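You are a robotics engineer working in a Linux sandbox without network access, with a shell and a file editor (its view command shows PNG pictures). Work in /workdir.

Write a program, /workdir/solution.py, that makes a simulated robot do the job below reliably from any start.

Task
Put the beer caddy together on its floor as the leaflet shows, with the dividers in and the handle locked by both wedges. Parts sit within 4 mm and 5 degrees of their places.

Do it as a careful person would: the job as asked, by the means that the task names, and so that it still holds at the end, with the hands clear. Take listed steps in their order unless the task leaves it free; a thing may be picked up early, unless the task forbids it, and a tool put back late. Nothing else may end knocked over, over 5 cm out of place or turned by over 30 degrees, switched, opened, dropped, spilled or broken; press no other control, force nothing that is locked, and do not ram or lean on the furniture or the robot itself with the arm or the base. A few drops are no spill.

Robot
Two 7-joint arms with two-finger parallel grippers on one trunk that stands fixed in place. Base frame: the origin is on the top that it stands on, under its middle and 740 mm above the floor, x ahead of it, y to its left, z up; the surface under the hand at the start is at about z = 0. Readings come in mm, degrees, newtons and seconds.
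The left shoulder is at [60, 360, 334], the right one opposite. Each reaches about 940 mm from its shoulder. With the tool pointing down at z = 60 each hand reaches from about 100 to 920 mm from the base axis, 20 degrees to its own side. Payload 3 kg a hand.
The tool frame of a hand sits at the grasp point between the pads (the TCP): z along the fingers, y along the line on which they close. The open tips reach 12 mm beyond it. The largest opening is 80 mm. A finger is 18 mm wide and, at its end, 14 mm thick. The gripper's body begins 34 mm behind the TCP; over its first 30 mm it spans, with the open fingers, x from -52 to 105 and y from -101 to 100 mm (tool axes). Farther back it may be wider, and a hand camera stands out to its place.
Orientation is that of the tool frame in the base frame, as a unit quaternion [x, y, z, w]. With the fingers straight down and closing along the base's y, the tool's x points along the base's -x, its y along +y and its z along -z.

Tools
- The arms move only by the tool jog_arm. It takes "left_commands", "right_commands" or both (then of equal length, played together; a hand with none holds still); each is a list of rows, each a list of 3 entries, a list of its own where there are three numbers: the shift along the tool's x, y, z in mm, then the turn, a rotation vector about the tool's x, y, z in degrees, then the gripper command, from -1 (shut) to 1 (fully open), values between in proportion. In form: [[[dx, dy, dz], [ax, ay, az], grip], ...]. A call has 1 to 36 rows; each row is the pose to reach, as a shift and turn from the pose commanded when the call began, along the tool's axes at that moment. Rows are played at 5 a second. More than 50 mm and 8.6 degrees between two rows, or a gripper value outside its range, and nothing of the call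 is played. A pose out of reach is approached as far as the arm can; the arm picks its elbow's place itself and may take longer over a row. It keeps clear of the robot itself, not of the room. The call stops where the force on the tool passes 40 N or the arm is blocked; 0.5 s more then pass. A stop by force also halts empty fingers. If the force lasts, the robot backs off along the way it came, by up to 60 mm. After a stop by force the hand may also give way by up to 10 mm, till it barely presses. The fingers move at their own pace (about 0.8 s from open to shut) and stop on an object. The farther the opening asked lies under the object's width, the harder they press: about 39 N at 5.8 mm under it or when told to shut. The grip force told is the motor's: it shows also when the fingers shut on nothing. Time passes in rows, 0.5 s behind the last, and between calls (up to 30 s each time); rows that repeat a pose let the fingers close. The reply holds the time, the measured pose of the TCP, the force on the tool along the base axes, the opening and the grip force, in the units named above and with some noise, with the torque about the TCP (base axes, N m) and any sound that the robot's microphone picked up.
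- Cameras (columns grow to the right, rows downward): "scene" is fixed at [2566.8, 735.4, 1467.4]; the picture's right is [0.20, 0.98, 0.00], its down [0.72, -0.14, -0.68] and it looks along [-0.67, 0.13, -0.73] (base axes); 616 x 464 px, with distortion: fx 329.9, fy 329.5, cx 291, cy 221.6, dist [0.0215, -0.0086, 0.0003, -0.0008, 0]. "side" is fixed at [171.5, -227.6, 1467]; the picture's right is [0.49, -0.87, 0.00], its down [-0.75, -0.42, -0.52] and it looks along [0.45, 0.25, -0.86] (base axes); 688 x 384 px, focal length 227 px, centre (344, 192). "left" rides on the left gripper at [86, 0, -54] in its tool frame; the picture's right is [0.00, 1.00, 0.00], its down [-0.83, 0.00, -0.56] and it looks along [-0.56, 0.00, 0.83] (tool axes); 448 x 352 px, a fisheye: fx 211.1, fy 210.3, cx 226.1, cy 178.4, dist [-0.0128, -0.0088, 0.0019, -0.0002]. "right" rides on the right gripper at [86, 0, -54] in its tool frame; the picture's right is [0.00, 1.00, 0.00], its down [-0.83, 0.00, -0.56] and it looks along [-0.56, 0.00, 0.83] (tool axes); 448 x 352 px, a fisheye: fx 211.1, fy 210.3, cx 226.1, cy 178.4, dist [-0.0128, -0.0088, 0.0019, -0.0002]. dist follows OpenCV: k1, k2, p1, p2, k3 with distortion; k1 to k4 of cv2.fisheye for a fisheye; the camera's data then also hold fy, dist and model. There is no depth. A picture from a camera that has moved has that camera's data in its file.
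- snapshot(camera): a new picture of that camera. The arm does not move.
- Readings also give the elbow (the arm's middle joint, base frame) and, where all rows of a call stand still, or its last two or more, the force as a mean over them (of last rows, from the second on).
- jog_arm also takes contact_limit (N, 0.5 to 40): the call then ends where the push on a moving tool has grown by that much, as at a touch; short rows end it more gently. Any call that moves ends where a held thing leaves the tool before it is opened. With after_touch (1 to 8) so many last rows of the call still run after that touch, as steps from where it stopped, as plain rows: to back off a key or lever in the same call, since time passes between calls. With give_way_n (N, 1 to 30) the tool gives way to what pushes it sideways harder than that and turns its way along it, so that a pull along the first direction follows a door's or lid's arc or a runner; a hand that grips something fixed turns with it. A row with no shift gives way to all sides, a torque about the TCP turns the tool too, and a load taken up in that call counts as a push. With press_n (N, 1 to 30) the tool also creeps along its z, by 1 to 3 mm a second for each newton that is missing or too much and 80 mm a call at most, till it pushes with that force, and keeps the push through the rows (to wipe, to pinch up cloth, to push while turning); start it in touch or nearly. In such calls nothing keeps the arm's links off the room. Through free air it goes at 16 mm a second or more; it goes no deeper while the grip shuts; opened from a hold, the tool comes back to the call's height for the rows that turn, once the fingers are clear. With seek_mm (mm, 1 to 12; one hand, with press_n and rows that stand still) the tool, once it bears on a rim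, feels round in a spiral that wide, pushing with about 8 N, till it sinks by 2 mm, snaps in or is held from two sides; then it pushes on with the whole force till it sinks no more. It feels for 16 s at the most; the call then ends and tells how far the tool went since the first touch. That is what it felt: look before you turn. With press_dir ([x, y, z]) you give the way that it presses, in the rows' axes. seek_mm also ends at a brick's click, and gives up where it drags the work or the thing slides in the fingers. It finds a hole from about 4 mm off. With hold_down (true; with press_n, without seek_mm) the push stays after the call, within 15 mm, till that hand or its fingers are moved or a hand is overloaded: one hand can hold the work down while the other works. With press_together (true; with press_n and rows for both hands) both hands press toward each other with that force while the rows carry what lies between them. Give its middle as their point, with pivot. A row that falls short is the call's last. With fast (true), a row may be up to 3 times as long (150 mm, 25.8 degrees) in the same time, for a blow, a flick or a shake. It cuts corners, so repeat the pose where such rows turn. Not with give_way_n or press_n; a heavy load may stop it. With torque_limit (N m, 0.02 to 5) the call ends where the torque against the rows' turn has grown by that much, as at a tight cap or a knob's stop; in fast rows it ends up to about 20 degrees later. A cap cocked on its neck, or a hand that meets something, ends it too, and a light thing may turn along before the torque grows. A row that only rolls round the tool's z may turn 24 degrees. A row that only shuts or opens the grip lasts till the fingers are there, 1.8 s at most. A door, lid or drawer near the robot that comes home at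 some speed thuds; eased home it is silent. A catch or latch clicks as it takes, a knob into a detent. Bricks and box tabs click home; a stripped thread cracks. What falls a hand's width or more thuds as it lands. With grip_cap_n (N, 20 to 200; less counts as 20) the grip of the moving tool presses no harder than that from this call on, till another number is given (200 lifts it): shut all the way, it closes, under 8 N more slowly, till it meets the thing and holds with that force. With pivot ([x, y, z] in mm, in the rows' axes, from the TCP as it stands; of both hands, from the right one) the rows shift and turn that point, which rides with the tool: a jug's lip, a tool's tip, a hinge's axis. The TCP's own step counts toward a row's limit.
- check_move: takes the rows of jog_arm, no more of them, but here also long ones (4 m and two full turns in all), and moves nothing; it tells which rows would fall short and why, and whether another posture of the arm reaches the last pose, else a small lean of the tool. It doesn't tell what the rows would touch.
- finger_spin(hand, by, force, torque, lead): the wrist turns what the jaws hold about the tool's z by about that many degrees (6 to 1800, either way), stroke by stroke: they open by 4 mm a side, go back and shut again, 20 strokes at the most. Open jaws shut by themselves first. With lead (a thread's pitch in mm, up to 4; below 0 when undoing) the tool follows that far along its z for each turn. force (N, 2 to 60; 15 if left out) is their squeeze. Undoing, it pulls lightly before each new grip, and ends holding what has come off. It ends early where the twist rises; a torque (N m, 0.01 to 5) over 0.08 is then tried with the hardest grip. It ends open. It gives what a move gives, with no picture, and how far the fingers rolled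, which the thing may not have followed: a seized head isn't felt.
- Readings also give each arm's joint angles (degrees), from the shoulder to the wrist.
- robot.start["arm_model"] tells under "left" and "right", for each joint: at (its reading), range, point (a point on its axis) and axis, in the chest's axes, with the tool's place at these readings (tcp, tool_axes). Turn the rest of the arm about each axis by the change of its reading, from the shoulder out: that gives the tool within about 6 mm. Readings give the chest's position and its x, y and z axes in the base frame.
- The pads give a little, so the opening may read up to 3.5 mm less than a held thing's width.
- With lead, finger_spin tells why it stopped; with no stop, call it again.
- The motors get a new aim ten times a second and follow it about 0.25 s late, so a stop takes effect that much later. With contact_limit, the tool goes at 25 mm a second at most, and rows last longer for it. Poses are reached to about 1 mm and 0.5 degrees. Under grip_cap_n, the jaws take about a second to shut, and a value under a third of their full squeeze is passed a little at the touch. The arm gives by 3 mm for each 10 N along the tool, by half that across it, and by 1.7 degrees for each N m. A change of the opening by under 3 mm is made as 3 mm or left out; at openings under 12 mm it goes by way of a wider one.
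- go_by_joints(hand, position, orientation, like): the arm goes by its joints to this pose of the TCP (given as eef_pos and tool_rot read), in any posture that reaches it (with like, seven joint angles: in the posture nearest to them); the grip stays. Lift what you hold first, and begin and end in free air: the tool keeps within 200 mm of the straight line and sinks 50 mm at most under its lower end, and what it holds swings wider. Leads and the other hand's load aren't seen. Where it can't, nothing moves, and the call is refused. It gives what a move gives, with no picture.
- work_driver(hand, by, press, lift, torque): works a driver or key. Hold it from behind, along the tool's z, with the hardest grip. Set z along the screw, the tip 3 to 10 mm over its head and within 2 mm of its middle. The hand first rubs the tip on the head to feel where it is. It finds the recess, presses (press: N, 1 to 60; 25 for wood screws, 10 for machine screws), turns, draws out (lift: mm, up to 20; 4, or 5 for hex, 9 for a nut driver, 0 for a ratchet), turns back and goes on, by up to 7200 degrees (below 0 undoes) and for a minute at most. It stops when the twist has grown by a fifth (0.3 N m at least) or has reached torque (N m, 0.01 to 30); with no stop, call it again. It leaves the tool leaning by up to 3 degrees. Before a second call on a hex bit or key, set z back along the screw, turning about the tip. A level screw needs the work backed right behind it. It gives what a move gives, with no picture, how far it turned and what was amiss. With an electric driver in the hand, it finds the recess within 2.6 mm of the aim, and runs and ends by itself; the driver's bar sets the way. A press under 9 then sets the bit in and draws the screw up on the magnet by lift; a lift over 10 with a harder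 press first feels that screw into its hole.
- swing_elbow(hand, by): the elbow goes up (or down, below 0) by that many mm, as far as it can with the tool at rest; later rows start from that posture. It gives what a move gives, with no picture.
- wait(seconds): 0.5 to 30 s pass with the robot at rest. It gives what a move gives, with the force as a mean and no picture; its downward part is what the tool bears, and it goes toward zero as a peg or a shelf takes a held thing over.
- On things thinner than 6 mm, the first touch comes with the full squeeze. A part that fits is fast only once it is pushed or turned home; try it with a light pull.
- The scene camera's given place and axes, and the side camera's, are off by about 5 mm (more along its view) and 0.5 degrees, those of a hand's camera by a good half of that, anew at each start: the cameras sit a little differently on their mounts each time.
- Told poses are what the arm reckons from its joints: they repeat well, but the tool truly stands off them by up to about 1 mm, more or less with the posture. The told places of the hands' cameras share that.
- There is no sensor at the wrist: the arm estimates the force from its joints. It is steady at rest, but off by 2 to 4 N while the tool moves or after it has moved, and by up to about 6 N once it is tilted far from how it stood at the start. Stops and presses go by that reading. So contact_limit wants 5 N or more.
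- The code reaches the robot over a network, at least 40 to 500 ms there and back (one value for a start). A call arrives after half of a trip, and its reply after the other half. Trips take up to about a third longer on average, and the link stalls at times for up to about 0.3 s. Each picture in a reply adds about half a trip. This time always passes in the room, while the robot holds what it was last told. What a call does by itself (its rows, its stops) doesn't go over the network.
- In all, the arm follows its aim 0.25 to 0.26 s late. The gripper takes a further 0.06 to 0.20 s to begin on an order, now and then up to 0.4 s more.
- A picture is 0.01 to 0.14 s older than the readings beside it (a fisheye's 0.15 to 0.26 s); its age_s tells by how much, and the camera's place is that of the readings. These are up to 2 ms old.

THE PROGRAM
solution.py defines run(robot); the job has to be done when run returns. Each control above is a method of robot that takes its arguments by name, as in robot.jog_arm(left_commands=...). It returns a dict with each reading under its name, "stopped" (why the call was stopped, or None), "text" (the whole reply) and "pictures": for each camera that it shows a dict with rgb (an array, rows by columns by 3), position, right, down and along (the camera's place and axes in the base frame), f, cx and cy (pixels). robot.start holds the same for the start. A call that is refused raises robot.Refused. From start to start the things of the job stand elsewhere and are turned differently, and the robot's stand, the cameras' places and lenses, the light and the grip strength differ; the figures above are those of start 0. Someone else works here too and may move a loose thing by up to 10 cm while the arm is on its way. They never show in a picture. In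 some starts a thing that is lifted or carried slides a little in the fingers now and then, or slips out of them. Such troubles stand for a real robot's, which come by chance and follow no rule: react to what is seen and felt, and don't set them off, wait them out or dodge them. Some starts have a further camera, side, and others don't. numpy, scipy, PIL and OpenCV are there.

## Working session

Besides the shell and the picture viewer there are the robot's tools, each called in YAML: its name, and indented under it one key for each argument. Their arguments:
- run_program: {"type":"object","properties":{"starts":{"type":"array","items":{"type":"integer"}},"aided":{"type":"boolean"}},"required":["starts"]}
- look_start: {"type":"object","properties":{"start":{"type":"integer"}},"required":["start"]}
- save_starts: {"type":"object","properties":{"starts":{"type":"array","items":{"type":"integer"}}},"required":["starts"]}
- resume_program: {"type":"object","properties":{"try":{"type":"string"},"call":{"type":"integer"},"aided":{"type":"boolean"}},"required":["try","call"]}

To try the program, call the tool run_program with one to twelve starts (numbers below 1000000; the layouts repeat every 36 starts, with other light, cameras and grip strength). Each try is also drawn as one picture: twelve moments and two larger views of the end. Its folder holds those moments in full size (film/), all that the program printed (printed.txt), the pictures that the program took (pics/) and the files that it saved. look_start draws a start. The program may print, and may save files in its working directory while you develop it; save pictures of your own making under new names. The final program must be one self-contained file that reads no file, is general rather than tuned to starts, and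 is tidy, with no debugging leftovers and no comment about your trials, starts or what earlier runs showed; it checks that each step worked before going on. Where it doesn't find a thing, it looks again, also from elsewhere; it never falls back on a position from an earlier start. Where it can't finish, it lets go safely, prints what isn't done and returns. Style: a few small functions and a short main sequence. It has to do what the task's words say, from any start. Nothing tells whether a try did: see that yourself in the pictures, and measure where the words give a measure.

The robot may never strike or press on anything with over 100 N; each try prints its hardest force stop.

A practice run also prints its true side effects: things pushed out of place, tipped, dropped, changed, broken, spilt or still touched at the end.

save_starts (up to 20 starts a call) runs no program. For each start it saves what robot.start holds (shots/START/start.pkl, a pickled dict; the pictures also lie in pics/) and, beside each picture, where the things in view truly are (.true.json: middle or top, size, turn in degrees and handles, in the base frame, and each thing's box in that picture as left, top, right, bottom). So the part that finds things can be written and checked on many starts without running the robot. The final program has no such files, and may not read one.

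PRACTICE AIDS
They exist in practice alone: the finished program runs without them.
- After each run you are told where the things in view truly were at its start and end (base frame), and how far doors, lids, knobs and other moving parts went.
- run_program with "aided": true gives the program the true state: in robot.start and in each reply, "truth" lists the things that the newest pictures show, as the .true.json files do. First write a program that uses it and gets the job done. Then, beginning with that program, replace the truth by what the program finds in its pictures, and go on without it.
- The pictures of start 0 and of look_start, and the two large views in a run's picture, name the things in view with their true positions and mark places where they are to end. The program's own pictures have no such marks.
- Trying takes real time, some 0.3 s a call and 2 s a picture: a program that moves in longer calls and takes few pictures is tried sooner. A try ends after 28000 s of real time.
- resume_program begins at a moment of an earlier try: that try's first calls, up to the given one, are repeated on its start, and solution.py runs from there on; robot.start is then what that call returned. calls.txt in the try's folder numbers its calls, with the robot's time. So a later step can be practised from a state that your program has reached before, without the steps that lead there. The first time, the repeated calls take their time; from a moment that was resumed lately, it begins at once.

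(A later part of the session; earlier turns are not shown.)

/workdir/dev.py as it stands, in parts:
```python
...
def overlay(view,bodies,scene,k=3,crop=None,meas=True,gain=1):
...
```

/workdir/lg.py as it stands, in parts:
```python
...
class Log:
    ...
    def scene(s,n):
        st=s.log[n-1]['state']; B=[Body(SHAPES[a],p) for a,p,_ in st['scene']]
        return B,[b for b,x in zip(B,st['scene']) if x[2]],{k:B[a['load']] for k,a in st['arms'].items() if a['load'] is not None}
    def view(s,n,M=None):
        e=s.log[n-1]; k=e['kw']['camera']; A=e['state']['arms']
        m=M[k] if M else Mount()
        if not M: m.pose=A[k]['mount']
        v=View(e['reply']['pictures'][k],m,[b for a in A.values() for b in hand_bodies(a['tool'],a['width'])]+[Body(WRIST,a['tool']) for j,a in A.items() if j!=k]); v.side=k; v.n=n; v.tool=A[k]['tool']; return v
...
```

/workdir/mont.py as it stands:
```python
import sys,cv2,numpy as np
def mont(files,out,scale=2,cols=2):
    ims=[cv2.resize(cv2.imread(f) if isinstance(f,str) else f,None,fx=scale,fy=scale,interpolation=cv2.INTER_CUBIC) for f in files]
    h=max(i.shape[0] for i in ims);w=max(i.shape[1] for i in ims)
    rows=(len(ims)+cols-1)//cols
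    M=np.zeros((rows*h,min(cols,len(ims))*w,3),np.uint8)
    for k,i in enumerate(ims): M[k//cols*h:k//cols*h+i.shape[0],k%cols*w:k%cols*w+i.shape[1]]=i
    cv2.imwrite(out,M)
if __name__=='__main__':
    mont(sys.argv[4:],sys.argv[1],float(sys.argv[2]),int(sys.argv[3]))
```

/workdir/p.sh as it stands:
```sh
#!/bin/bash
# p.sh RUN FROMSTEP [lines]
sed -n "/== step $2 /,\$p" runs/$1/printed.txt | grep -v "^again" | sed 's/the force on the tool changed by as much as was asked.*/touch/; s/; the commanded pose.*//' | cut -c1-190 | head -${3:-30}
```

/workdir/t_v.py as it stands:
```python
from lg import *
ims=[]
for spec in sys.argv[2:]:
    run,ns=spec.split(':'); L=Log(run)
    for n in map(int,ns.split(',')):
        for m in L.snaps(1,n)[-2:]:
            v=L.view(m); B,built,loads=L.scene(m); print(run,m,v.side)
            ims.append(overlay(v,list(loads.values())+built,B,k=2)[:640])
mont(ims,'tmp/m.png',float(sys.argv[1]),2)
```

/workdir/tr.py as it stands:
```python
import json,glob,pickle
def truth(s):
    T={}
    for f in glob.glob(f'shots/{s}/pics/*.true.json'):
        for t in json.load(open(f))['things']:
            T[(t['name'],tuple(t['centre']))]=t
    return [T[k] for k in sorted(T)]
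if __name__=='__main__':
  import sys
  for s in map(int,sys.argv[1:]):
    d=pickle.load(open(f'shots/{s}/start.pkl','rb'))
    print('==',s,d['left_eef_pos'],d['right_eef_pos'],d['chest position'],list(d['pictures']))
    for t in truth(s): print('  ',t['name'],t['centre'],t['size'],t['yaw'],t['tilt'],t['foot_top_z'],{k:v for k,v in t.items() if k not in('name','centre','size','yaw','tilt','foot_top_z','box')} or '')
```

View /workdir/start0/pics/000_left.png

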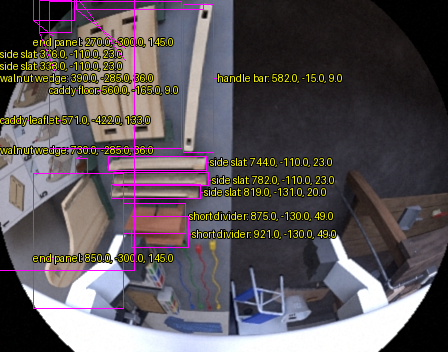

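```bash
cd /workdir && python dg.py '017_*'; python - <<'E'
from tr import truth
import pprint
t=truth(12)
pprint.pprint(t)
E
```

```text
017_start10 [1@107] #115 stopped in row 9 (left hand): the held thing left the tool; the comman !!the part slipped out of the fingers #167t lag7.7 [3@231] RRR [4@292] RR [5@349] !!there is no clear way for the left arm #427t [6@436] !!there is no clear way for the left arm !!there is no clear way for the left arm !!there is no clear way for the left arm R [10@713] R hand0.27[4,0,11,0,-4,0] [11@775] #781t !!the fingers missed the part #821t !!the fingers missed the part #860t !!the fingers missed the part #898t !!the fingers missed the part #938t !!the fingers missed the part !!Stopped because the fingers missed the p
017_start11 [2@141] #176t [3@185] RRR [4@246] RR [5@303] #347t [10@545] R #569t lag17.3 [11@594] #601t !!the fingers missed the part #640t !!the fingers missed the part #678t !!the fingers missed the part #716t !!the fingers missed the part #756t !!the fingers missed the part !!Stopped because the fingers missed the p
017_start12 [3@185] RRR !!the left arm may not go there RRR [4@259] RRR !!the right arm may not go there R hand0.58[-1,-1,-10,0,-3,0] [5@327] #334t !!the fingers missed the part [6@423] #431 stopped in row 7 (right hand): the held thing left the tool; the comma !!the part slipped out of the fingers #468t !!the fingers missed the part #506t !!the fingers missed the part #544t !!the fingers missed the part RR [7@639] !!the part in the hand is not to be made o RRR !!the part in the hand is not to be made o !!the part in the hand is not to be made o RRRR !!the left arm may not go there #698 heard: thud stopped (right hand): the held thing left the tool; the co !!the part slipped out of the fingers !!Stopped because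 the part slipped out of 
017_start14 [1@109] hand0.41[-1,1,-20,0,0,0] #135t lag8.1 [3@199] RRR #251t [4@260] RR #308t [5@317] hand0.32[4,-1,-20,0,-4,0] #361t [7@423] hand0.45[2,1,-12,0,-3,0] [10@559] R hand0.33[6,0,9,0,-4,0] [11@621] #627t !!the fingers missed the part #667t !!the fingers missed the part #706t !!the fingers missed the part #744t !!the fingers missed the part #784t !!the fingers missed the part !!Stopped because the fingers missed the p
017_start15 [2@145] #180t lag4.0 #187t lag3.2 [3@196] RRR !!the left arm may not go there RRR !!the left arm may not go there RRRR #275t [4@284] #292 stopped in row 8 (left hand): the held thing left the tool; the comman !!the part slipped out of the fingers #370t [5@379] #386 stopped in row 8 (left hand): the held thing left the tool; the comman !!the part slipped out of the fingers #425 stopped in row 7 (left hand): the held thing left the tool; the comman !!the part slipped out of the fingers [6@508] RR [7@568] R [10@705] R #729t hand0.6[2,0,5,0,-3,0] lag14.5 hand0.28[6,0,9,0,-4,0] lag14.1 #746t hand0.44[0,0,5,0,-13,0] lag35.4 hand0.11[16,0,20,0,-18,0] lag42.7 hand0.34[-4,0,1,0,-6,0] lag8.2 lag4.6 #775t lag41.9 #781t lag43.5 #787t lag46.1 #793t lag49.2 #799t lag49.3 #805t lag49.8 #811t lag50.3 #817t lag49.6 #823t lag50.4 #829t lag50.7 !!the part does not go in !!the part cannot be handed over !!the part cannot be handed over !!the part cannot be handed over !!the part cannot be handed over !!Stopped because the part cannot be hande #849t
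[{'box': [78, 41, 189, 168],
  'centre': [560.0, -165.0, 9.0],
  'foot_top_z': [0.0, 18.0],
  'name': 'caddy floor',
  'size': [256.0, 166.0, 18.0],
  'tilt': 0,
  'yaw': 180.0},
 {'box': [2, 39, 121, 298],
  'centre': [634.0, -433.0, 133.0],
  'foot_top_z': [0.0, 265.0],
  'name': 'caddy leaflet',
  'size': [420.0, 193.0, 265.0],
  'tilt': 0,
  'yaw': -177.0},
 {'box': [14, -33, 108, 63],
  'centre': [270.0, -300.0, 145.0],
  'foot_top_z': [3.0, 287.0],
  'name': 'end panel',
  'size': [12.0, 166.0, 284.0],
  'tilt': 0,
  'yaw': 90.0},
 {'box': [59, 192, 137, 310],
  'centre': [850.0, -300.0, 145.0],
  'foot_top_z': [3.0, 287.0],
  'name': 'end panel',
  'size': [12.0, 166.0, 284.0],
  'tilt': 0,
  'yaw': 90.0},
 {'box': [228, -51, 254, 84],
  'centre': [374.0, 32.0, 9.0],
  'foot_top_z': [0.0, 18.0],
  'name': 'handle bar',
  'size': [282.0, 20.0, 18.0],
  'tilt': 0,
  'yaw': -1.0},
 {'box': [104, -53, 206, -28],
  'centre': [225.0, -120.0, 52.0],
  'foot_top_z': [4.0, 100.0],
  'name': 'long divider',
  'size': [195.0, 5.0, 96.0],
  'tilt': 0,
  'yaw': -90.0},
 {'box': [145, 219, 198, 249],
  'centre': [875.0, -130.0, 49.0],
  'foot_top_z': [4.0, 94.0],
  'name': 'short divider',
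  'size': [132.0, 5.0, 90.0],
  'tilt': 0,
  'yaw': -90.0},
 {'box': [154, 231, 200, 260],
  'centre': [921.0, -130.0, 49.0],
  'foot_top_z': [4.0, 94.0],
  'name': 'short divider',
  'size': [132.0, 5.0, 90.0],
  'tilt': 0,
  'yaw': -90.0},
 {'box': [93, -31, 217, 4],
  'centre': [300.0, -110.0, 23.0],
  'foot_top_z': [4.0, 42.0],
  'name': 'side slat',
  'size': [215.0, 9.0, 38.0],
  'tilt': 0,
  'yaw': -90.0},
 {'box': [94, -13, 217, 19],
  'centre': [338.0, -110.0, 23.0],
  'foot_top_z': [4.0, 42.0],
  'name': 'side slat',
  'size': [215.0, 9.0, 38.0],
  'tilt': 0,
  'yaw': -90.0},
 {'box': [95, 6, 217, 35],
  'centre': [376.0, -110.0, 23.0],
  'foot_top_z': [4.0, 42.0],
  'name': 'side slat',
  'size': [215.0, 9.0, 38.0],
  'tilt': 0,
  'yaw': -90.0},
 {'box': [128, 182, 219, 194],
  'centre': [744.0, -110.0, 23.0],
  'foot_top_z': [4.0, 42.0],
  'name': 'side slat',
  'size': [215.0, 9.0, 38.0],
  'tilt': 0,
  'yaw': -90.0},
 {'box': [132, 193, 219, 207],
  'centre': [782.0, -110.0, 23.0],
  'foot_top_z': [4.0, 42.0],
  'name': 'side slat',
  'size': [215.0, 9.0, 38.0],
  'tilt': 0,
  'yaw': -90.0},
 {'box': [136, 204, 220, 219],
  'centre': [820.0, -110.0, 23.0],
  'foot_top_z': [4.0, 42.0],
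  'name': 'side slat',
  'size': [215.0, 9.0, 38.0],
  'tilt': 0,
  'yaw': -90.0},
 {'box': [58, 34, 82, 56],
  'centre': [390.0, -285.0, 36.0],
  'foot_top_z': [4.0, 68.0],
  'name': 'walnut wedge',
  'size': [21.0, 8.0, 64.0],
  'tilt': 0,
  'yaw': -180.0},
 {'box': [96, 182, 107, 196],
  'centre': [730.0, -285.0, 36.0],
  'foot_top_z': [4.0, 68.0],
  'name': 'walnut wedge',
  'size': [21.0, 8.0, 64.0],
  'tilt': 0,
  'yaw': 0.0}]
```

View /workdir/runs/017_start14/film.png

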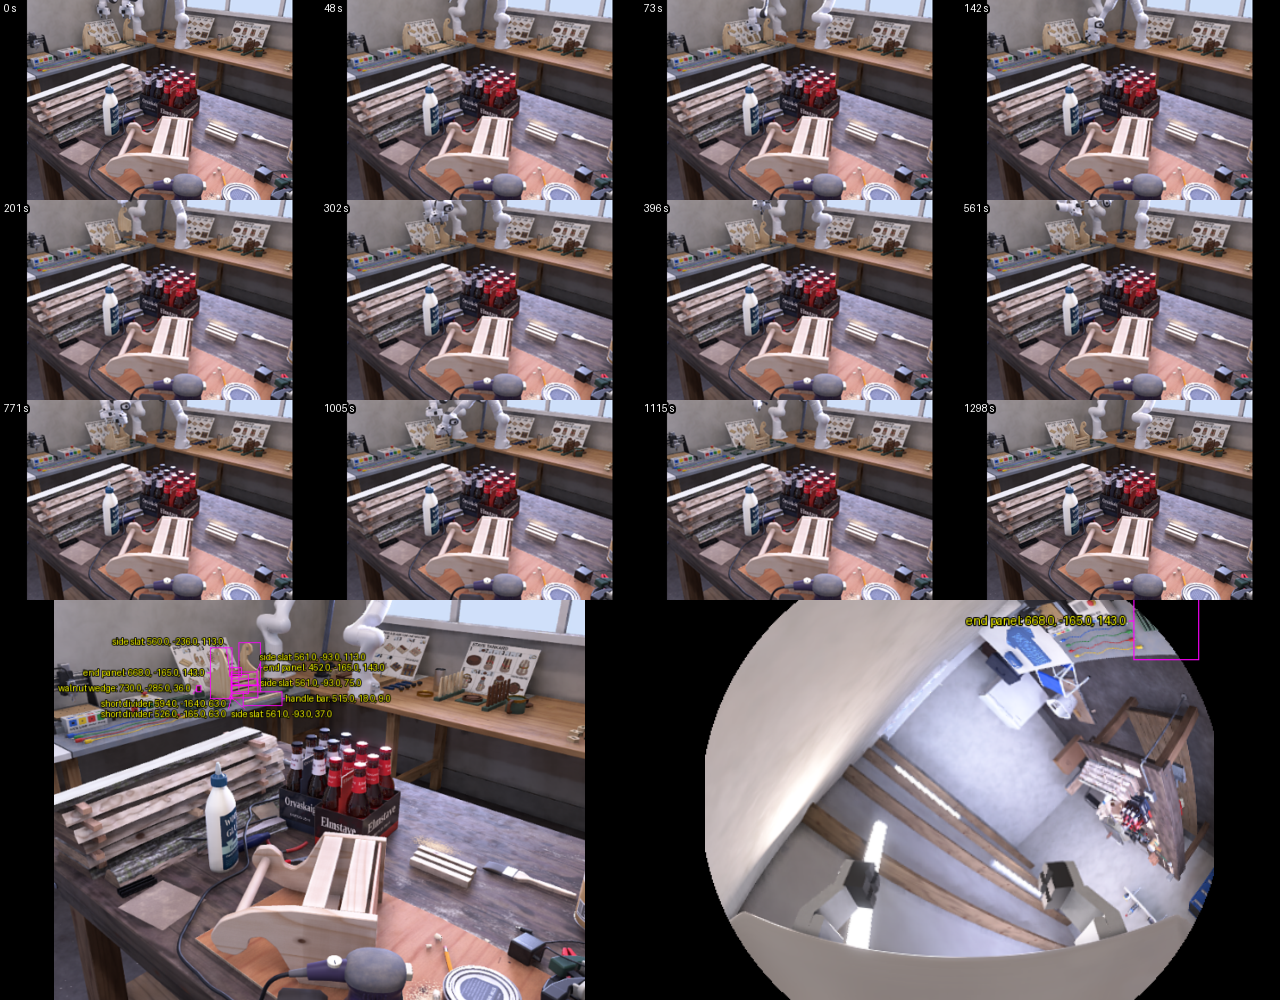

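```bash
cd /workdir && python lg.py 017_start12 328 337; python lg.py 017_start12 464 470;  python lg.py 017_start12 503 507; python lg.py 017_start14 622 629; cat dev.py rect.py fake.py
```

```text
328 go/swing/go_by_joints r 552.0 [ 451.9 -360.5  820.5] q [   2  -40   -1  105   -2   61 -161] F [ 0.1 -2.2  2.5] w 79.6 0.1 
329 go/swing/go_by_joints l 554.4 [322.6 -51.4 227.3] q [ 47   3  10 130   0  58 -36] F [ 0.6 -0.8  1. ] w 80.0 0.1 
330 go/swing/go_by_joints l 555.9 [ 300.7 -125.8   87.4] q [ 60  28   5 117 -12  51 -16] F [-0.3 -1.3  0.5] w 80.0 0.0 
331 pick/look/settle r 556.9 [ 453.  -359.8  819.3] q [   2  -40   -1  105   -2   60 -161] F [-0.1 -0.7  3.2] w 79.6 0.1 
332 snap left
333 grab/move/jog l 559.1 [ 299.8 -126.1   87.1] q [ 60  28   5 117 -12  50 -16] F [ 0.4 -0.1  0.6] w 21.8 0.0 
334 grab/move/jog l 560.9 [ 300.4 -121.9   70.4] q [ 60  29   5 118 -12  48 -16] F [-0.6 -1.3  4.4] w 21.8 0.1 stopped in row 2 (left hand): the force 
335 fingers/move/jog l 561.6 [ 300.1 -122.    70.5] q [ 60  29   5 118 -12  48 -16] F [-0.5 -1.5  4.2] w 21.8 0.0 
336 let_go/move/jog l 562.8 [ 300.1 -138.   129. ] q [ 60  25   7 115 -11  56 -17] F [-1.1 -2.4 -0.9] w 21.8 0.1 
337 fingers/move/jog l 564.0 [ 300.2 -138.1  128.5] q [ 60  25   7 115 -11  56 -17] F [-1.7 -2.3 -0.4] w 80.0 0.1 
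464 swing/swing/go_by_joints r 784.1 [299.6 -94.   87.4] q [ 47   5   3 155 -19  34 -23] F [ 0.3 -0.9  1.3] w 80.0 0.0 
465 pick/look/settle r 785.2 [300.  -93.8  87.8] q [ 47   5   3 155 -19  34 -23] F [ 0.4 -0.8  1.2] w 80.0 0.1 
466 snap right
467 grab/move/jog r 786.6 [299.2 -93.8  87.4] q [ 47   5   3 155 -19  34 -23] F [-0.6 -0.8 -1.2] w 21.4 0.1 
468 grab/move/jog r 788.3 [299.6 -98.8  70.8] q [ 47   8   2 155 -21  31 -22] F [-0.6 -0.2  2.5] w 21.4 0.0 stopped in row 2 (right hand): the force
469 fingers/move/jog r 789.1 [299.6 -98.8  70.8] q [ 47   8   2 155 -21  31 -21] F [-0.6 -0.4  2.3] w 21.4 0.0 
470 let_go/move/jog r 790.4 [299.2 -82.4 128.7] q [ 48  -1   4 154 -15  41 -26] F [ 1.9 -1.4 -1.7] w 21.4 0.0 
503 pick/look/settle r 855.0 [ 299.4 -101.8   89.7] q [ 42   2   6 160 -14  24 -30] F [ 0.8 -2.9  0. ] w 80.0 0.2 
504 snap right
505 grab/move/jog r 856.5 [ 298.7 -102.6   90.4] q [ 42   2   6 161 -15  24 -28] F [ 0.1 -1.6  0.1] w 22.2 0.0 
506 grab/move/jog r 858.4 [ 299.5 -105.2   67.8] q [ 41   7   5 160 -19  20 -26] F [-0.2  0.1  1.6] w 22.2 0.0 stopped in row 2 (right hand): the force
507 fingers/move/jog r 859.9 [ 299.4 -105.1   67.7] q [ 41   7   5 160 -19  20 -26] F [ 0.1 -0.5  2.5] w 22.2 0.0 
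622 go/swing/go_by_joints l 1021.4 [330.8 102.8 152.5] q [ 13   0  18 149  42  57 -95] F [ 1.4  1.  -0.6] w 79.9 0.1 
623 go/swing/go_by_joints l 1023.2 [385.6  16.6  74.4] q [  46   17    0  142    0   20 -133] F [-0.2  1.1 -0.4] w 79.9 0.0 
624 pick/look/settle r 1024.2 [ 486.2 -275.5  300.2] q [ 12 -21  -4 148  17  47 -74] F [-0.5  0.4  1.4] w 79.7 0.1 
625 snap left
626 grab/move/jog l 1025.9 [385.4  16.8  74.8] q [  46   17    0  142    0   20 -133] F [-0.5  1.2 -0.1] w 28.3 0.1 
627 grab/move/jog l 1028.8 [385.4  16.5  27.9] q [  46   25    1  141   -1   14 -132] F [-0.1  1.4  1. ] w 28.3 0.0 stopped in row 4 (left hand): the force 
628 fingers/move/jog l 1029.5 [385.4  16.5  28. ] q [  46   25    1  141   -1   14 -132] F [0.  1.1 0.5] w 28.3 0.1 
629 let_go/move/jog l 1030.7 [385.4  16.9  87.3] q [  45   15    2  143   -2   22 -132] F [-0.3  1.6 -0.6] w 28.3 0.2 
import glob,pickle,time,sys
for f in sorted(glob.glob('/workdir/src/[a-w]_*.py')): exec(compile(open(f).read(),f,'exec'))
from mont import mont
np.set_printoptions(suppress=True,precision=2,linewidth=190)
NAMES={'end panel':PANEL,'side slat':SLAT,'short divider':SHORT,'walnut wedge':WEDGE,'long divider':LONG,'handle bar':HANDLE,'caddy floor':FLOOR,'caddy leaflet':LEAFLET}
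SN={v:k.split()[-1] if 'divider' not in k else k.split()[0] for k,v in NAMES.items()}
def true_bodies(truth):
    out=[]
    for t in truth:
        sh=NAMES[t['name']]; yaw=t['yaw']
        if sh is PANEL: yaw-=90
        if sh in(FLOOR,LEAFLET): yaw-=180
        out.append(Body(sh,frame(*t['centre'],rz=yaw)@(frame(y=24,z=4,rx=30.4) if sh is LEAFLET else np.eye(4))))
    return out
def survey(s):
    d=pickle.load(open(f'/workdir/runs/008_start{s}/survey.pkl','rb'))
    M={'left':Mount(),'right':Mount()}
    V=[View(v['pic'],M[v['side']],hand_bodies(v['tool'],80)) for v in d['views']]
    for v,w in zip(V,d['views']): v.side=w['side']; v.tool=w['tool']
    return V,M,true_bodies(d['truth'])
def overlay(view,bodies,scene,k=3,crop=None,meas=True,gain=1):
    im=cv2.resize((np.sqrt(view.image[...,::-1])*255*gain).clip(0,255).astype(np.uint8),None,fx=k,fy=k,interpolation=cv2.INTER_CUBIC)
    P=lambda p:tuple(np.round(((p+.5)*k-.5)*16).astype(int))
    for b in bodies:
        i=view.edges(b,scene)
        if not len(i): continue
        pts,_,off,sh=view.measure(b,i,1)
        px,ac=view.crossings(pts,turned(b.pose,b.shape.along[i]))
        for p,a,o,s in zip(px,ac,off,sh):
            t=a[::-1]*(1,-1)*1.3
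            cv2.line(im,P(p-t),P(p+t),(0,255,0) if abs(o)<.5 and s>.03 else (255,128,0) if s<=.03 else (0,0,255),1,cv2.LINE_AA,4)
    if crop: im=im[crop[1]*k:crop[3]*k,crop[0]*k:crop[2]*k]
    return im
from lg import *
def rect(v,T,u0,u1,w0,w1,k=8,outlines=(),gain=300):
    u,w=np.meshgrid(np.arange(u0,u1,1/k),np.arange(w1,w0,-1/k))
    px=v.project(placed(T,np.stack([u,0*u,w],-1))).astype(np.float32)
    im=(np.sqrt(cv2.remap(v.image,px,None,cv2.INTER_CUBIC).clip(0))*gain).clip(0,255).astype(np.uint8)[...,::-1].copy()
    for a in range(u0,u1,5):
        for b in range(w0,w1,5): cv2.circle(im,((a-u0)*k,(w1-b)*k),2 if a%20==0 or b==0 else 1,(255,0,0),-1)
    for o in outlines: cv2.polylines(im,[np.int32([((a-u0)*k,(w1-b)*k) for a,b in o])],True,(0,255,0),1)
    return im
# kinematic stand-in for the robot: checks planning offline
from dev import *
from tr import truth
class Fake:
    class Refused(Exception): pass
    def __init__(s,n):
        s.start=pickle.load(open(f'/workdir/shots/{n}/start.pkl','rb')); s.r=dict(s.start); s.ch={k:Chain(s.start,k) for k in('left','right')}; s.t=0; s.log=[]
        s.q={k:np.array(s.start[k+'_joint angles']) for k in s.ch}; s.held=9
    def put(s,k,q):
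        s.q[k]=q; T=s.ch[k].forward(q[None])[0][0]; s.r.update({k+'_eef_pos':T[:3,3],k+'_tool_rot':Rotation.from_matrix(T[:3,:3]).as_quat(),k+'_joint angles':q,'stopped':None}); return dict(s.r)
    def go_by_joints(s,hand,position,orientation,like):
        s.t+=.9+abs(like-s.q[hand]).max()/42; s.log.append((hand[0],np.round(position).astype(int).tolist())); return s.put(hand,np.array(like))
    def jog_arm(s,**kw):
        k='left' if 'left_commands' in kw else 'right'; q=s.q[k]; T=s.ch[k].forward(q[None])[0][0]
        for a,b,g in kw[k+'_commands']:
            n,ok=s.ch[k].solve((T@from_step(a+b))[None],q,1); s.t+=.2
            if not ok[0]: print('   !! unreachable row',k); break
            q=n[0]
        s.r[k+'_grip_width']=max(s.held,(g+1)*40); s.t+=.7
        return s.put(k,q)
    def snapshot(s,camera): return s.start
```

```bash
cd /workdir && grep -h FOUND runs/017_*/printed.txt | cut -c1-700; head -c 1500 runs/017_start12/printed.txt; python - <<'E'
from lg import *
ims=[]
L=Log('017_start14'); 
for n in (625,665):
    v=L.view(n); B,built,loads=L.scene(n+1); ims.append(overlay(v,B,B,k=2))
L=Log('017_start12'); 
for n in (332,466):
    v=L.view(n); B,built,loads=L.scene(n+1); ims.append(overlay(v,B,B,k=2))
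mont(ims,'tmp/m.png',0.85,2)
E
```

```text
FOUND [('FLOOR', 559.8, -164.0, 9.0), ('LEAFLET', 543.6, -407.4, 137.3), ('PANEL', 849.4, -298.2, 145.8), ('PANEL', 270.3, -299.4, 145.7), ('HANDLE', 573.5, 22.4, 9.1), ('SLAT', 743.0, -108.9, 23.5), ('SLAT', 376.0, -109.6, 23.2), ('SLAT', 338.1, -109.9, 23.2), ('SLAT', 781.0, -109.0, 23.6), ('SLAT', 818.8, -108.9, 23.9), ('SLAT', 267.3, -148.7, 19.4), ('LONG', 224.7, -119.8, 50.8), ('SHORT', 873.7, -128.6, 50.0), ('SHORT', 920.4, -128.9, 42.7), ('WEDGE', 730.0, -283.8, 36.0), ('WEDGE', 389.8, -284.0, 36.4)]
FOUND [('FLOOR', 561.0, -165.2, 9.1), ('LEAFLET', 501.0, -409.9, 137.4), ('PANEL', 850.7, -300.2, 146.0), ('PANEL', 271.3, -300.0, 145.2), ('HANDLE', 581.1, -14.6, 9.0), ('SLAT', 377.2, -110.5, 23.0), ('SLAT', 820.0, -110.4, 24.2), ('SLAT', 782.1, -110.5, 24.2), ('SLAT', 339.3, -111.0, 23.1), ('SLAT', 301.5, -111.0, 23.1), ('SLAT', 744.4, -110.5, 23.8), ('LONG', 225.8, -120.3, 50.5), ('SHORT', 875.2, -130.4, 49.2), ('SHORT', 921.7, -130.7, 49.0), ('WEDGE', 731.0, -285.4, 36.2), ('WEDGE', 390.7, -285.1, 35.9)]
FOUND [('FLOOR', 560.0, -164.9, 9.0), ('LEAFLET', 632.7, -413.6, 137.0), ('PANEL', 849.3, -299.9, 145.6), ('PANEL', 270.0, -299.8, 145.4), ('HANDLE', 374.4, 31.2, 9.3), ('SLAT', 376.2, -109.9, 23.0), ('SLAT', 338.4, -110.4, 23.2), ('SLAT', 819.1, -110.3, 23.9), ('SLAT', 781.3, -110.3, 23.8), ('SLAT', 300.5, -110.0, 23.2), ('SLAT', 743.5, -110.4, 23.5), ('LONG', 229.5, -119.7, 51.7), ('SHORT', 874.1, -130.2, 49.3), ('SHORT', 920.7, -130.5, 49.2), ('WEDGE', 389.4, -284.6, 36.4), ('WEDGE', 729.9, -285.2, 36.2)]
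FOUND [('FLOOR', 560.0, -165.2, 9.0), ('LEAFLET', 547.1, -420.7, 137.2), ('PANEL', 850.4, -299.7, 145.4), ('PANEL', 270.5, -300.6, 145.3), ('HANDLE', 553.5, -26.0, 8.8), ('SLAT', 376.4, -110.7, 23.3), ('SLAT', 743.2, -110.2, 23.7), ('SLAT', 338.6, -110.9, 23.5), ('SLAT', 781.1, -110.2, 23.7), ('SLAT', 300.7, -111.0, 23.5), ('SLAT', 818.8, -110.0, 24.1), ('LONG', 225.1, -120.8, 51.9), ('SHORT', 874.1, -129.8, 50.1), ('SHORT', 920.8, -130.0, 42.4), ('WEDGE', 730.4, -284.9, 36.1), ('WEDGE', 389.8, -285.3, 35.8)]
FOUND [('FLOOR', 559.8, -165.0, 9.0), ('LEAFLET', 535.8, -405.0, 137.4), ('PANEL', 849.7, -300.0, 145.4), ('PANEL', 270.0, -299.8, 145.8), ('HANDLE', 571.9, -25.6, 8.9), ('SLAT', 743.3, -110.2, 23.3), ('SLAT', 375.9, -110.2, 23.0), ('SLAT', 338.1, -110.7, 23.2), ('SLAT', 781.1, -110.2, 23.5), ('SLAT', 818.8, -110.3, 23.9), ('SLAT', 275.8, -147.2, 19.4), ('LONG', 224.3, -120.2, 50.8), ('SHORT', 873.8, -130.1, 50.1), ('SHORT', 920.2, -130.4, 50.4), ('WEDGE', 389.6, -284.5, 35.8), ('WEDGE', 729.7, -285.0, 35.9)]
[0.76, 0.75, 0.75] [0.94, 0.94, 0.94] [0.8, 0.8, 0.8] [0.82, 0.82, 0.82] [0.95, 0.95, 0.95] [0.91, 0.91, 0.91] [0.93, 0.93, 0.93] [0.92, 0.92, 0.91] [0.93, 0.92, 0.92] [0.92, 0.92, 0.92] [0.77, 0.77, 0.77] [0.65, 0.64, 0.64] [0.9, 0.9, 0.9] [0.88, 0.88, 0.88] [0.76, 0.76, 0.75] [0.75, 0.74, 0.74] 
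FOUND [('FLOOR', 560.0, -164.9, 9.0), ('LEAFLET', 632.7, -413.6, 137.0), ('PANEL', 849.3, -299.9, 145.6), ('PANEL', 270.0, -299.8, 145.4), ('HANDLE', 374.4, 31.2, 9.3), ('SLAT', 376.2, -109.9, 23.0), ('SLAT', 338.4, -110.4, 23.2), ('SLAT', 819.1, -110.3, 23.9), ('SLAT', 781.3, -110.3, 23.8), ('SLAT', 300.5, -110.0, 23.2), ('SLAT', 743.5, -110.4, 23.5), ('LONG', 229.5, -119.7, 51.7), ('SHORT', 874.1, -130.2, 49.3), ('SHORT', 920.7, -130.5, 49.2), ('WEDGE', 389.4, -284.6, 36.4), ('WEDGE', 729.9, -285.2, 36.2)]
== step -1 handle call 49 clock 75.5 cpu 37
[0.93, 0.93] pick left [374.4  31.2   9.3] moved [-0.0 -1.5 -0.2  0.0  0.0 -0.1]
width 19.5 force [-0.1 -2.3  2.0]
in hand 0.88 [ 0.5  0.3 -0.7  0.0 -0.5  0.0]
in hand 0.94 [-0.3  0.1 -0.1 -0.0  0.1 -0.0]
stop [0.0 0.0 0.5] nudge [0.0 0.0 0.0] True [ 0.9 -2.5  1.8] lag 0.4 sway [] off [-0.3  0.5  0.3 -0.2  0.0 -0.2]
== step 0 end panel call 71 clock 136.1 cpu 41
[0.81, 0.37] pick right [ 849.3 -299.9  145.6] moved [-0.0 -0.1 -0.0 -0.1  0.0 -0.2]
width 12.1 force [ 1.2 -1.8  1.1]
[0.63, 0.56, 0.51] in hand 0.66 [ 1.0  0.3  0.2 -0.0  0.2 -0.0]
[0.65, 0.64, 0.5] in hand 0.65 [ 0.5  0.0  0.6  0.0 -0.1 -0.0]
stop [ 0.0  0.0 20.0] nudge [0.0
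```

View /workdir/tmp/m.png

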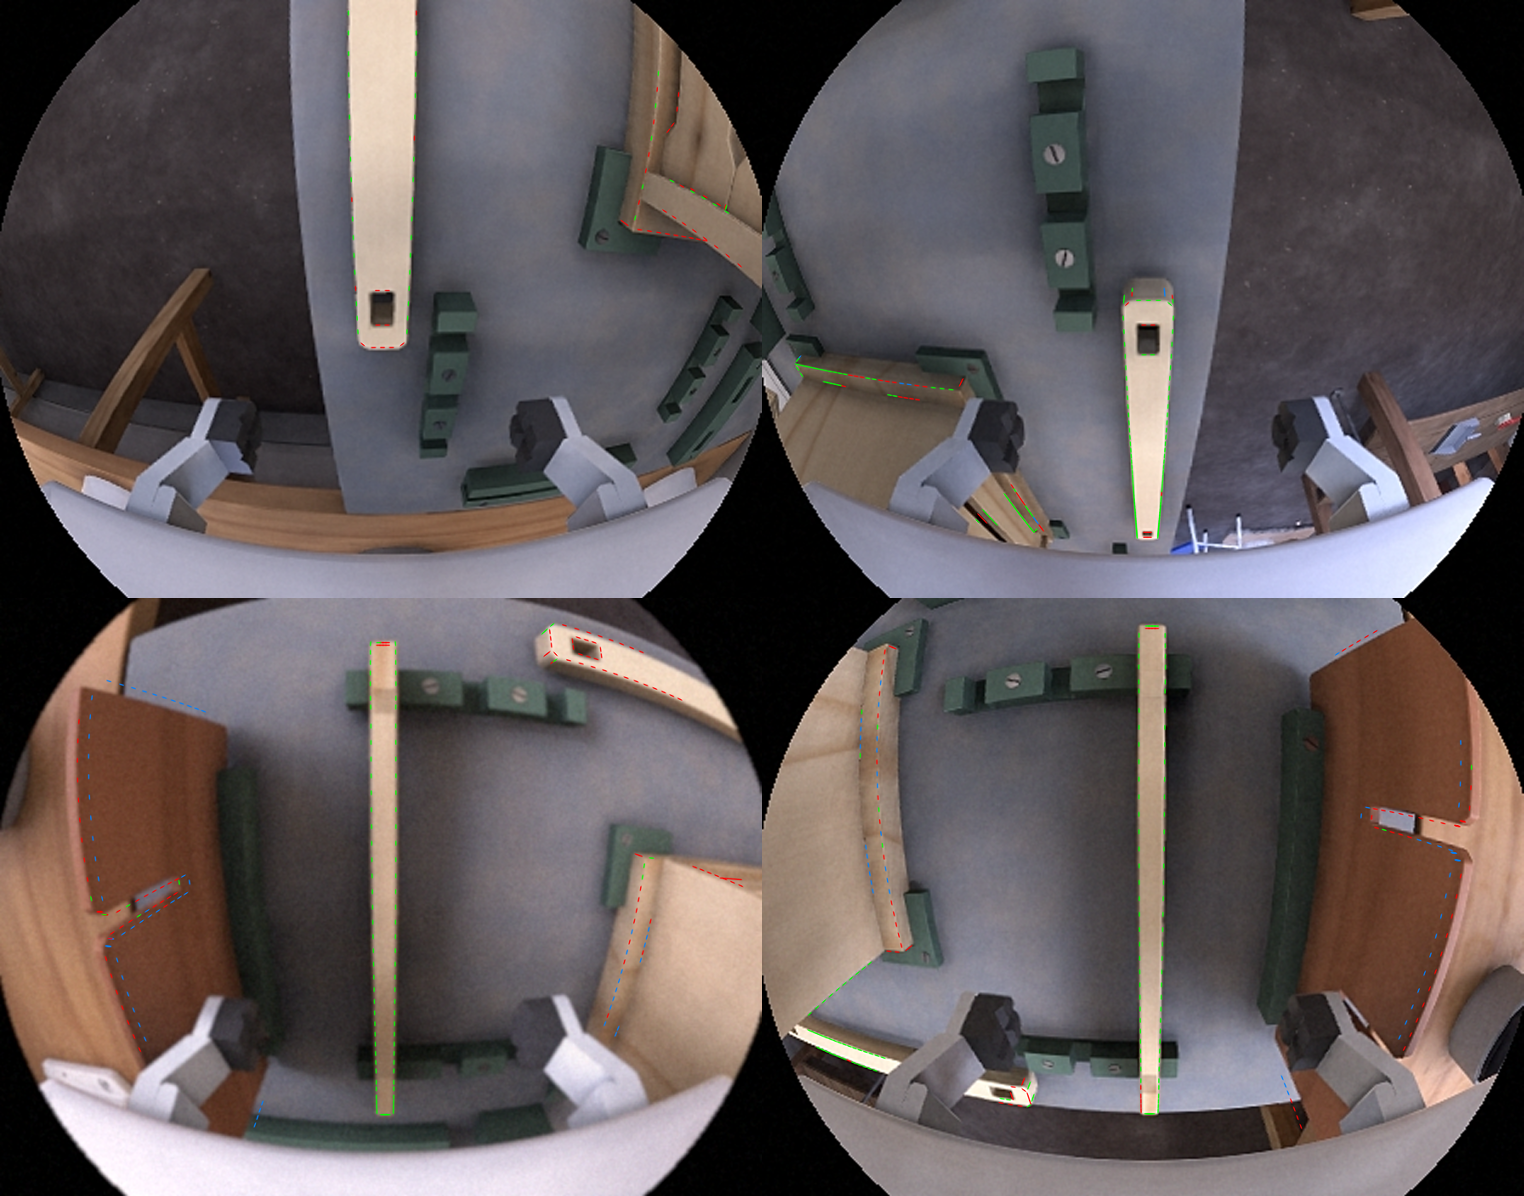

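```bash
cd /workdir && ./p.sh 017_start12 7 30 | cut -c1-250; python lg.py 017_start12 640 700 | grep -v settle | cut -c1-150; sed -n "/== step 11 /,\$p" runs/017_start11/printed.txt | cut -c1-200 | head -30
```

```text
== step 7 slat call 639 clock 1075.6 cpu 229
[0.82, 0.82] pick right [ 818.4 -114.1   23.7] moved [-0.1 -1.7 -0.0 -0.0 -0.0 -0.0]
width 8.6 force [ 1.5 -3.5  0.8]
[0.34, 0.34, 0.33] TROUBLE the part in the hand is not to be made out
REFUSED go_by_joints it found no way there; nothing moved
REFUSED go_by_joints it found no way there; nothing moved
REFUSED go_by_joints it found no way there; nothing moved
[0.42, 0.38, 0.38] TROUBLE the part in the hand is not to be made out
[0.45, 0.44, 0.4] TROUBLE the part in the hand is not to be made out
REFUSED go_by_joints it found no way there; nothing moved
REFUSED go_by_joints it found no way there; nothing moved
REFUSED go_by_joints it found no way there; nothing moved
REFUSED go_by_joints it found no way there; nothing moved
TROUBLE the left arm may not go there
  #698 heard: thud stopped (right hand): the held thing left the tool
TROUBLE the part slipped out of the fingers
Stopped because the part slipped out of the fingers. Not done: slat, long divider, short divider, short divider, handle, wedge, wedge.
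cpu 249 
----------------------------------------------------------------------------------------------------------------------------------------------------------------------------------------------
640 go/swing/go_by_joints r 1083.4 [ 657.3 -219.2  383.3] q [ 5 14  7 92  7 81 30] F [-0.1 -2.  -0.3] w 80.0 0.1 
641 go/swing/go_by_joints r 1085.5 [ 817.9 -244.7   84.6] q [-11  61  20  67  21  56  77] F [ 1.  -3.3  0.1] w 80.0 0.0 
643 snap right
644 grab/move/jog r 1088.0 [ 820.2 -244.9   85.1] q [-11  62  20  66  21  56  77] F [ 0.5 -4.1  1.3] w 21.8 0.0 
645 grab/move/jog r 1091.0 [ 819.4 -210.4   35.6] q [-7 68 20 62 21 53 78] F [ 1.7 -3.4  0.3] w 21.8 0.1 
646 fingers/move/jog r 1092.0 [ 819.5 -210.4   35.8] q [-7 68 20 62 21 53 78] F [ 1.5 -3.5  0.8] w 8.6 20.6 
647 pick/move/jog r 1094.3 [ 820.3 -210.4   85.5] q [-8 62 20 66 22 55 79] F [ 2.8 -3.4 -0.5] w 7.8 20.7 
648 swing/swing/go_by_joints l 1098.5 [621.  120.9 559.2] q [  16  -10    3  110   29   47 -100] F [0.6 2.4 0.7] w 79.6 0.0 
649 swing/swing/go_by_joints l 1100.8 [454.5 360.4 818.8] q [  2 -40  -1 105  -1  60 -98] F [-2.   0.7 -0.8] w 79.6 0.0 
650 go/swing/go_by_joints r 1104.4 [ 555.2 -138.   571. ] q [  6 -22  11 120  32  50  -6] F [ 4.8 -1.5  0. ] w 7.8 20.8 
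651 go/swing/go_by_joints r 1105.9 [497.4 -97.2 535.5] q [ 12 -32  16 138  37  28 -36] F [ 3.3 -3.5  3. ] w 7.8 21.0 
652 go/swing/go_by_joints l 1111.3 [549.2 -53.4 425.3] q [ 12  39  12  80  82 118  64] F [ 2.  -0.6  6.1] w 79.6 0.0 
654 snap right
655 snap left
656 fingers/move/jog l 1114.4 [549.3 -53.4 425.1] q [ 12  39  12  80  82 118  64] F [ 2.2 -0.5  6. ] w 79.6 0.0 
657 swing/swing/go_by_joints l 1117.2 [582.6 113.5 641.3] q [ 7 -1  5 83 41 88 64] F [1.6 0.4 1.6] w 79.6 0.1 
658 swing/swing/go_by_joints l 1119.0 [355.7 359.6 990.1] q [ -1 -40   0  85   1  60  64] F [ 0.5  0.7 -0.4] w 79.6 0.0 
659 fingers/move/jog l 1119.8 [356.2 359.4 989.8] q [ -1 -40   0  85   1  60  64] F [ 0.   0.9 -0.4] w 79.6 0.0 
660 go/swing/go_by_joints r 1122.5 [497.4 -97.1 535.5] q [ 12 -32  16 138  36  28 -35] F [ 2.8 -2.8  2.4] w 7.8 20.5 
661 swing/swing/go_by_joints l 1124.6 [582.4 102.7 625.8] q [ 6  1  6 84 43 90 64] F [-0.2 -0.8  1.3] w 79.6 0.0 
662 go_by_joints REFUSED [ 10.  42.  15.  82.  86. 120.  64.]
663 swing/swing/go_by_joints l 1126.7 [564.4  -1.1 498.3] q [  7  21  12  83  64 105  64] F [-0.1 -1.   4.8] w 79.6 0.0 
664 go_by_joints REFUSED [ 10.  42.  15.  82.  86. 120.  64.]
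665 swing/swing/go_by_joints l 1128.1 [553.2 -34.4 455.3] q [  7  32  16  83  74 111  64] F [ 1.7 -2.   6.3] w 79.6 0.1 
666 go_by_joints REFUSED [ 10.  42.  15.  82.  86. 120.  64.]
667 swing/swing/go_by_joints l 1129.1 [548.8 -45.8 437.2] q [  6  37  18  83  78 114  64] F [ 3.4 -2.   6. ] w 79.6 0.1 
668 swing/swing/go_by_joints l 1130.0 [548.1 -55.1 417.4] q [  8  42  17  82  85 119  64] F [ 4.5 -3.6  7.7] w 79.6 0.0 
670 snap right
671 snap left
672 fingers/move/jog l 1133.5 [547. -55. 417.] q [  8  42  17  82  85 119  64] F [ 4.6 -3.1  7.8] w 79.6 0.1 
673 go/swing/go_by_joints l 1136.0 [517.6 100.5 955.9] q [13 -2  5 52 38 71  2] F [ 1.6  0.1 -0.1] w 79.6 0.0 
674 go/swing/go_by_joints l 1138.0 [337.8 259.3 990.6] q [ 20 -40   0  85   0  60 -45] F [-0.5 -0.2 -0.4] w 79.6 0.0 
675 fingers/move/jog l 1138.8 [338.  259.  990.7] q [ 20 -40   0  85   0  60 -45] F [-0.4  0.  -0.2] w 79.6 0.1 
676 go/swing/go_by_joints r 1141.5 [497.2 -97.6 535.5] q [ 12 -32  16 138  36  28 -35] F [ 3.4 -3.5  2. ] w 7.8 21.5 
677 go/swing/go_by_joints l 1144.7 [537.7 -34.5 583. ] q [ 14  20   8  71  63 108  45] F [1.5 0.4 4.3] w 79.6 0.1 
678 go/swing/go_by_joints l 1146.0 [549.1 -53.4 425.9] q [ 12  39  12  81  82 118  64] F [ 3.3 -2.   8.2] w 79.6 0.0 
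680 snap right
681 snap left
682 fingers/move/jog l 1149.9 [549.3 -53.6 425.3] q [ 12  39  12  81  82 118  64] F [ 3.2 -2.1  8.6] w 79.6 0.2 
683 go/swing/go_by_joints l 1153.2 [453.  360.4 819.2] q [ -1 -40   0 105   1  60  64] F [ 1.6 -0.2 -0.6] w 79.6 0.0 
684 fingers/move/jog l 1153.9 [453.3 360.2 819.1] q [ -1 -40   0 105   1  60  64] F [ 1.5 -0.1 -0.5] w 79.6 0.1 
685 go/swing/go_by_joints r 1156.6 [497.2 -97.7 535.5] q [ 12 -32  16 138  36  28 -35] F [ 3.  -3.4  0.7] w 7.8 21.3 
686 go_by_joints REFUSED [ 10.  42.  15.  82.  86. 120.  64.]
687 swing/swing/go_by_joints l 1158.7 [571.1 106.  542.9] q [ 6  1  6 94 43 90 64] F [0.8 1.4 1.1] w 79.6 0.1 
688 go_by_joints REFUSED [ 10.  42.  15.  82.  86. 120.  64.]
689 swing/swing/go_by_joints l 1160.1 [552.9   0.4 464.9] q [  7  21  12  88  64 104  64] F [ 1.3 -0.9  5.2] w 79.6 0.0 
690 go_by_joints REFUSED [ 10.  42.  15.  82.  86. 120.  64.]
691 swing/swing/go_by_joints l 1161.3 [546.4 -34.3 440.2] q [  9  31  12  85  75 112  64] F [ 1.  -0.9  6.7] w 79.6 0.1 
692 go_by_joints REFUSED [ 10.  42.  15.  82.  86. 120.  64.]
693 fingers/move/jog l 1162.1 [546.4 -34.2 439.9] q [  9  31  12  86  75 112  64] F [ 1.4 -0.7  6.8] w 79.6 0.1 
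694 swing/swing/go_by_joints l 1165.0 [577.9 134.  655.4] q [ 7 -4  4 85 38 86 10] F [-2.  -0.1 -0.1] w 79.6 0.1 
695 swing/swing/go_by_joints l 1167.0 [355.6 359.2 989.8] q [  1 -40   0  85  -1  60 -45] F [0.7 0.7 0.3] w 79.6 0.1 
696 fingers/move/jog l 1168.5 [355.5 360.2 990.6] q [  1 -40   0  85  -1  60 -45] F [0.5 2.7 0.2] w 79.6 0.0 
697 go/swing/go_by_joints r 1171.7 [378.3  77.5 407.5] q [ 24 -12  25 124  21  55 -61] F [ 2.  -4.7  0.7] w 7.8 20.7 
698 go/swing/go_by_joints r 1175.0 [ 527.5 -154.1  511.4] q [  -5    4    3  112   77  114 -118] F [ 0.6 -7.9 -1.7] w 0.0 16.0 stopped (right hand): t
699 fingers/move/jog l 1175.7 [355.4 360.1 990.7] q [  1 -40   0  85  -1  60 -45] F [-0.1  0.9  0.3] w 79.6 0.0 
700 go/swing/go_by_joints l 1176.5 [355.4 360.1 990.7] q [  1 -40   0  85  -1  60 -45] F [-0.1  1.   0.2] w 79.6 0.2 
== step 11 handle call 594 clock 1091.0 cpu 236
[0.57, 0.57, 0.57] pick left [518.4  16.6   9.2] moved [-0.1 -0.4  0.0 -0.0  0.0  0.0]
  #601 stopped in row 4 (left hand): the force on the tool changed by as much as was asked; the commanded pose now lies on the row's line, as far along as the tool got
TROUBLE the fingers missed the part
again [519.1  17.8   9.2] 0.72
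again [ 731.9 -285.0   36.2] 0.64
again [ 390.1 -284.1   35.9] 0.73
[0.71, 0.71, 0.71] pick left [519.1  17.8   9.2] moved [ 0.0  0.2 -0.1  0.0  0.0  0.1]
  #640 stopped in row 4 (left hand): the force on the tool changed by as much as was asked; the commanded pose now lies on the row's line, as far along as the tool got
TROUBLE the fingers missed the part
again [ 731.2 -284.7   36.2] 0.55
[0.58, 0.58, 0.56] pick left [519.1  18.1   9.2] moved [-0.0 -1.5  0.0  0.0  0.0  0.0]
  #678 stopped in row 3 (left hand): the force on the tool changed by as much as was asked; the commanded pose now lies on the row's line, as far along as the tool got
TROUBLE the fingers missed the part
again [ 731.0 -284.8   36.1] 0.69
again [ 390.4 -284.2   35.9] 0.65
[0.71, 0.71, 0.71] pick left [519.1  16.6   9.2] moved [ 0.0  1.8 -0.1 -0.0  0.0 -0.0]
  #716 stopped in row 3 (left hand): the force on the tool changed by as much as was asked; the commanded pose now lies on the row's line, as far along as the tool got
TROUBLE the fingers missed the part
again [ 731.7 -285.0   36.1] 0.64
again [ 390.1 -284.2   35.9] 0.72
[0.53, 0.53, 0.53] pick left [519.1  18.3   9.1] moved [-0.0 -1.9 -0.1  0.0 -0.0 -0.1]
  #756 stopped in row 4 (left hand): the force on the tool changed by as much as was asked; the commanded pose now lies on the row's line, as far along as the tool got
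TROUBLE the fingers missed the part
Stopped because the fingers missed the part. Not done: handle, wedge, wedge.
cpu 259 
--------------------------------------------------------------------------------------------------------------------------------------------------------------------------------------------------------
```

```bash
cd /workdir && python t_v.py 0.8 017_start12:655,671
```

```text
017_start12 654 right
017_start12 655 left
017_start12 670 right
017_start12 671 left
```

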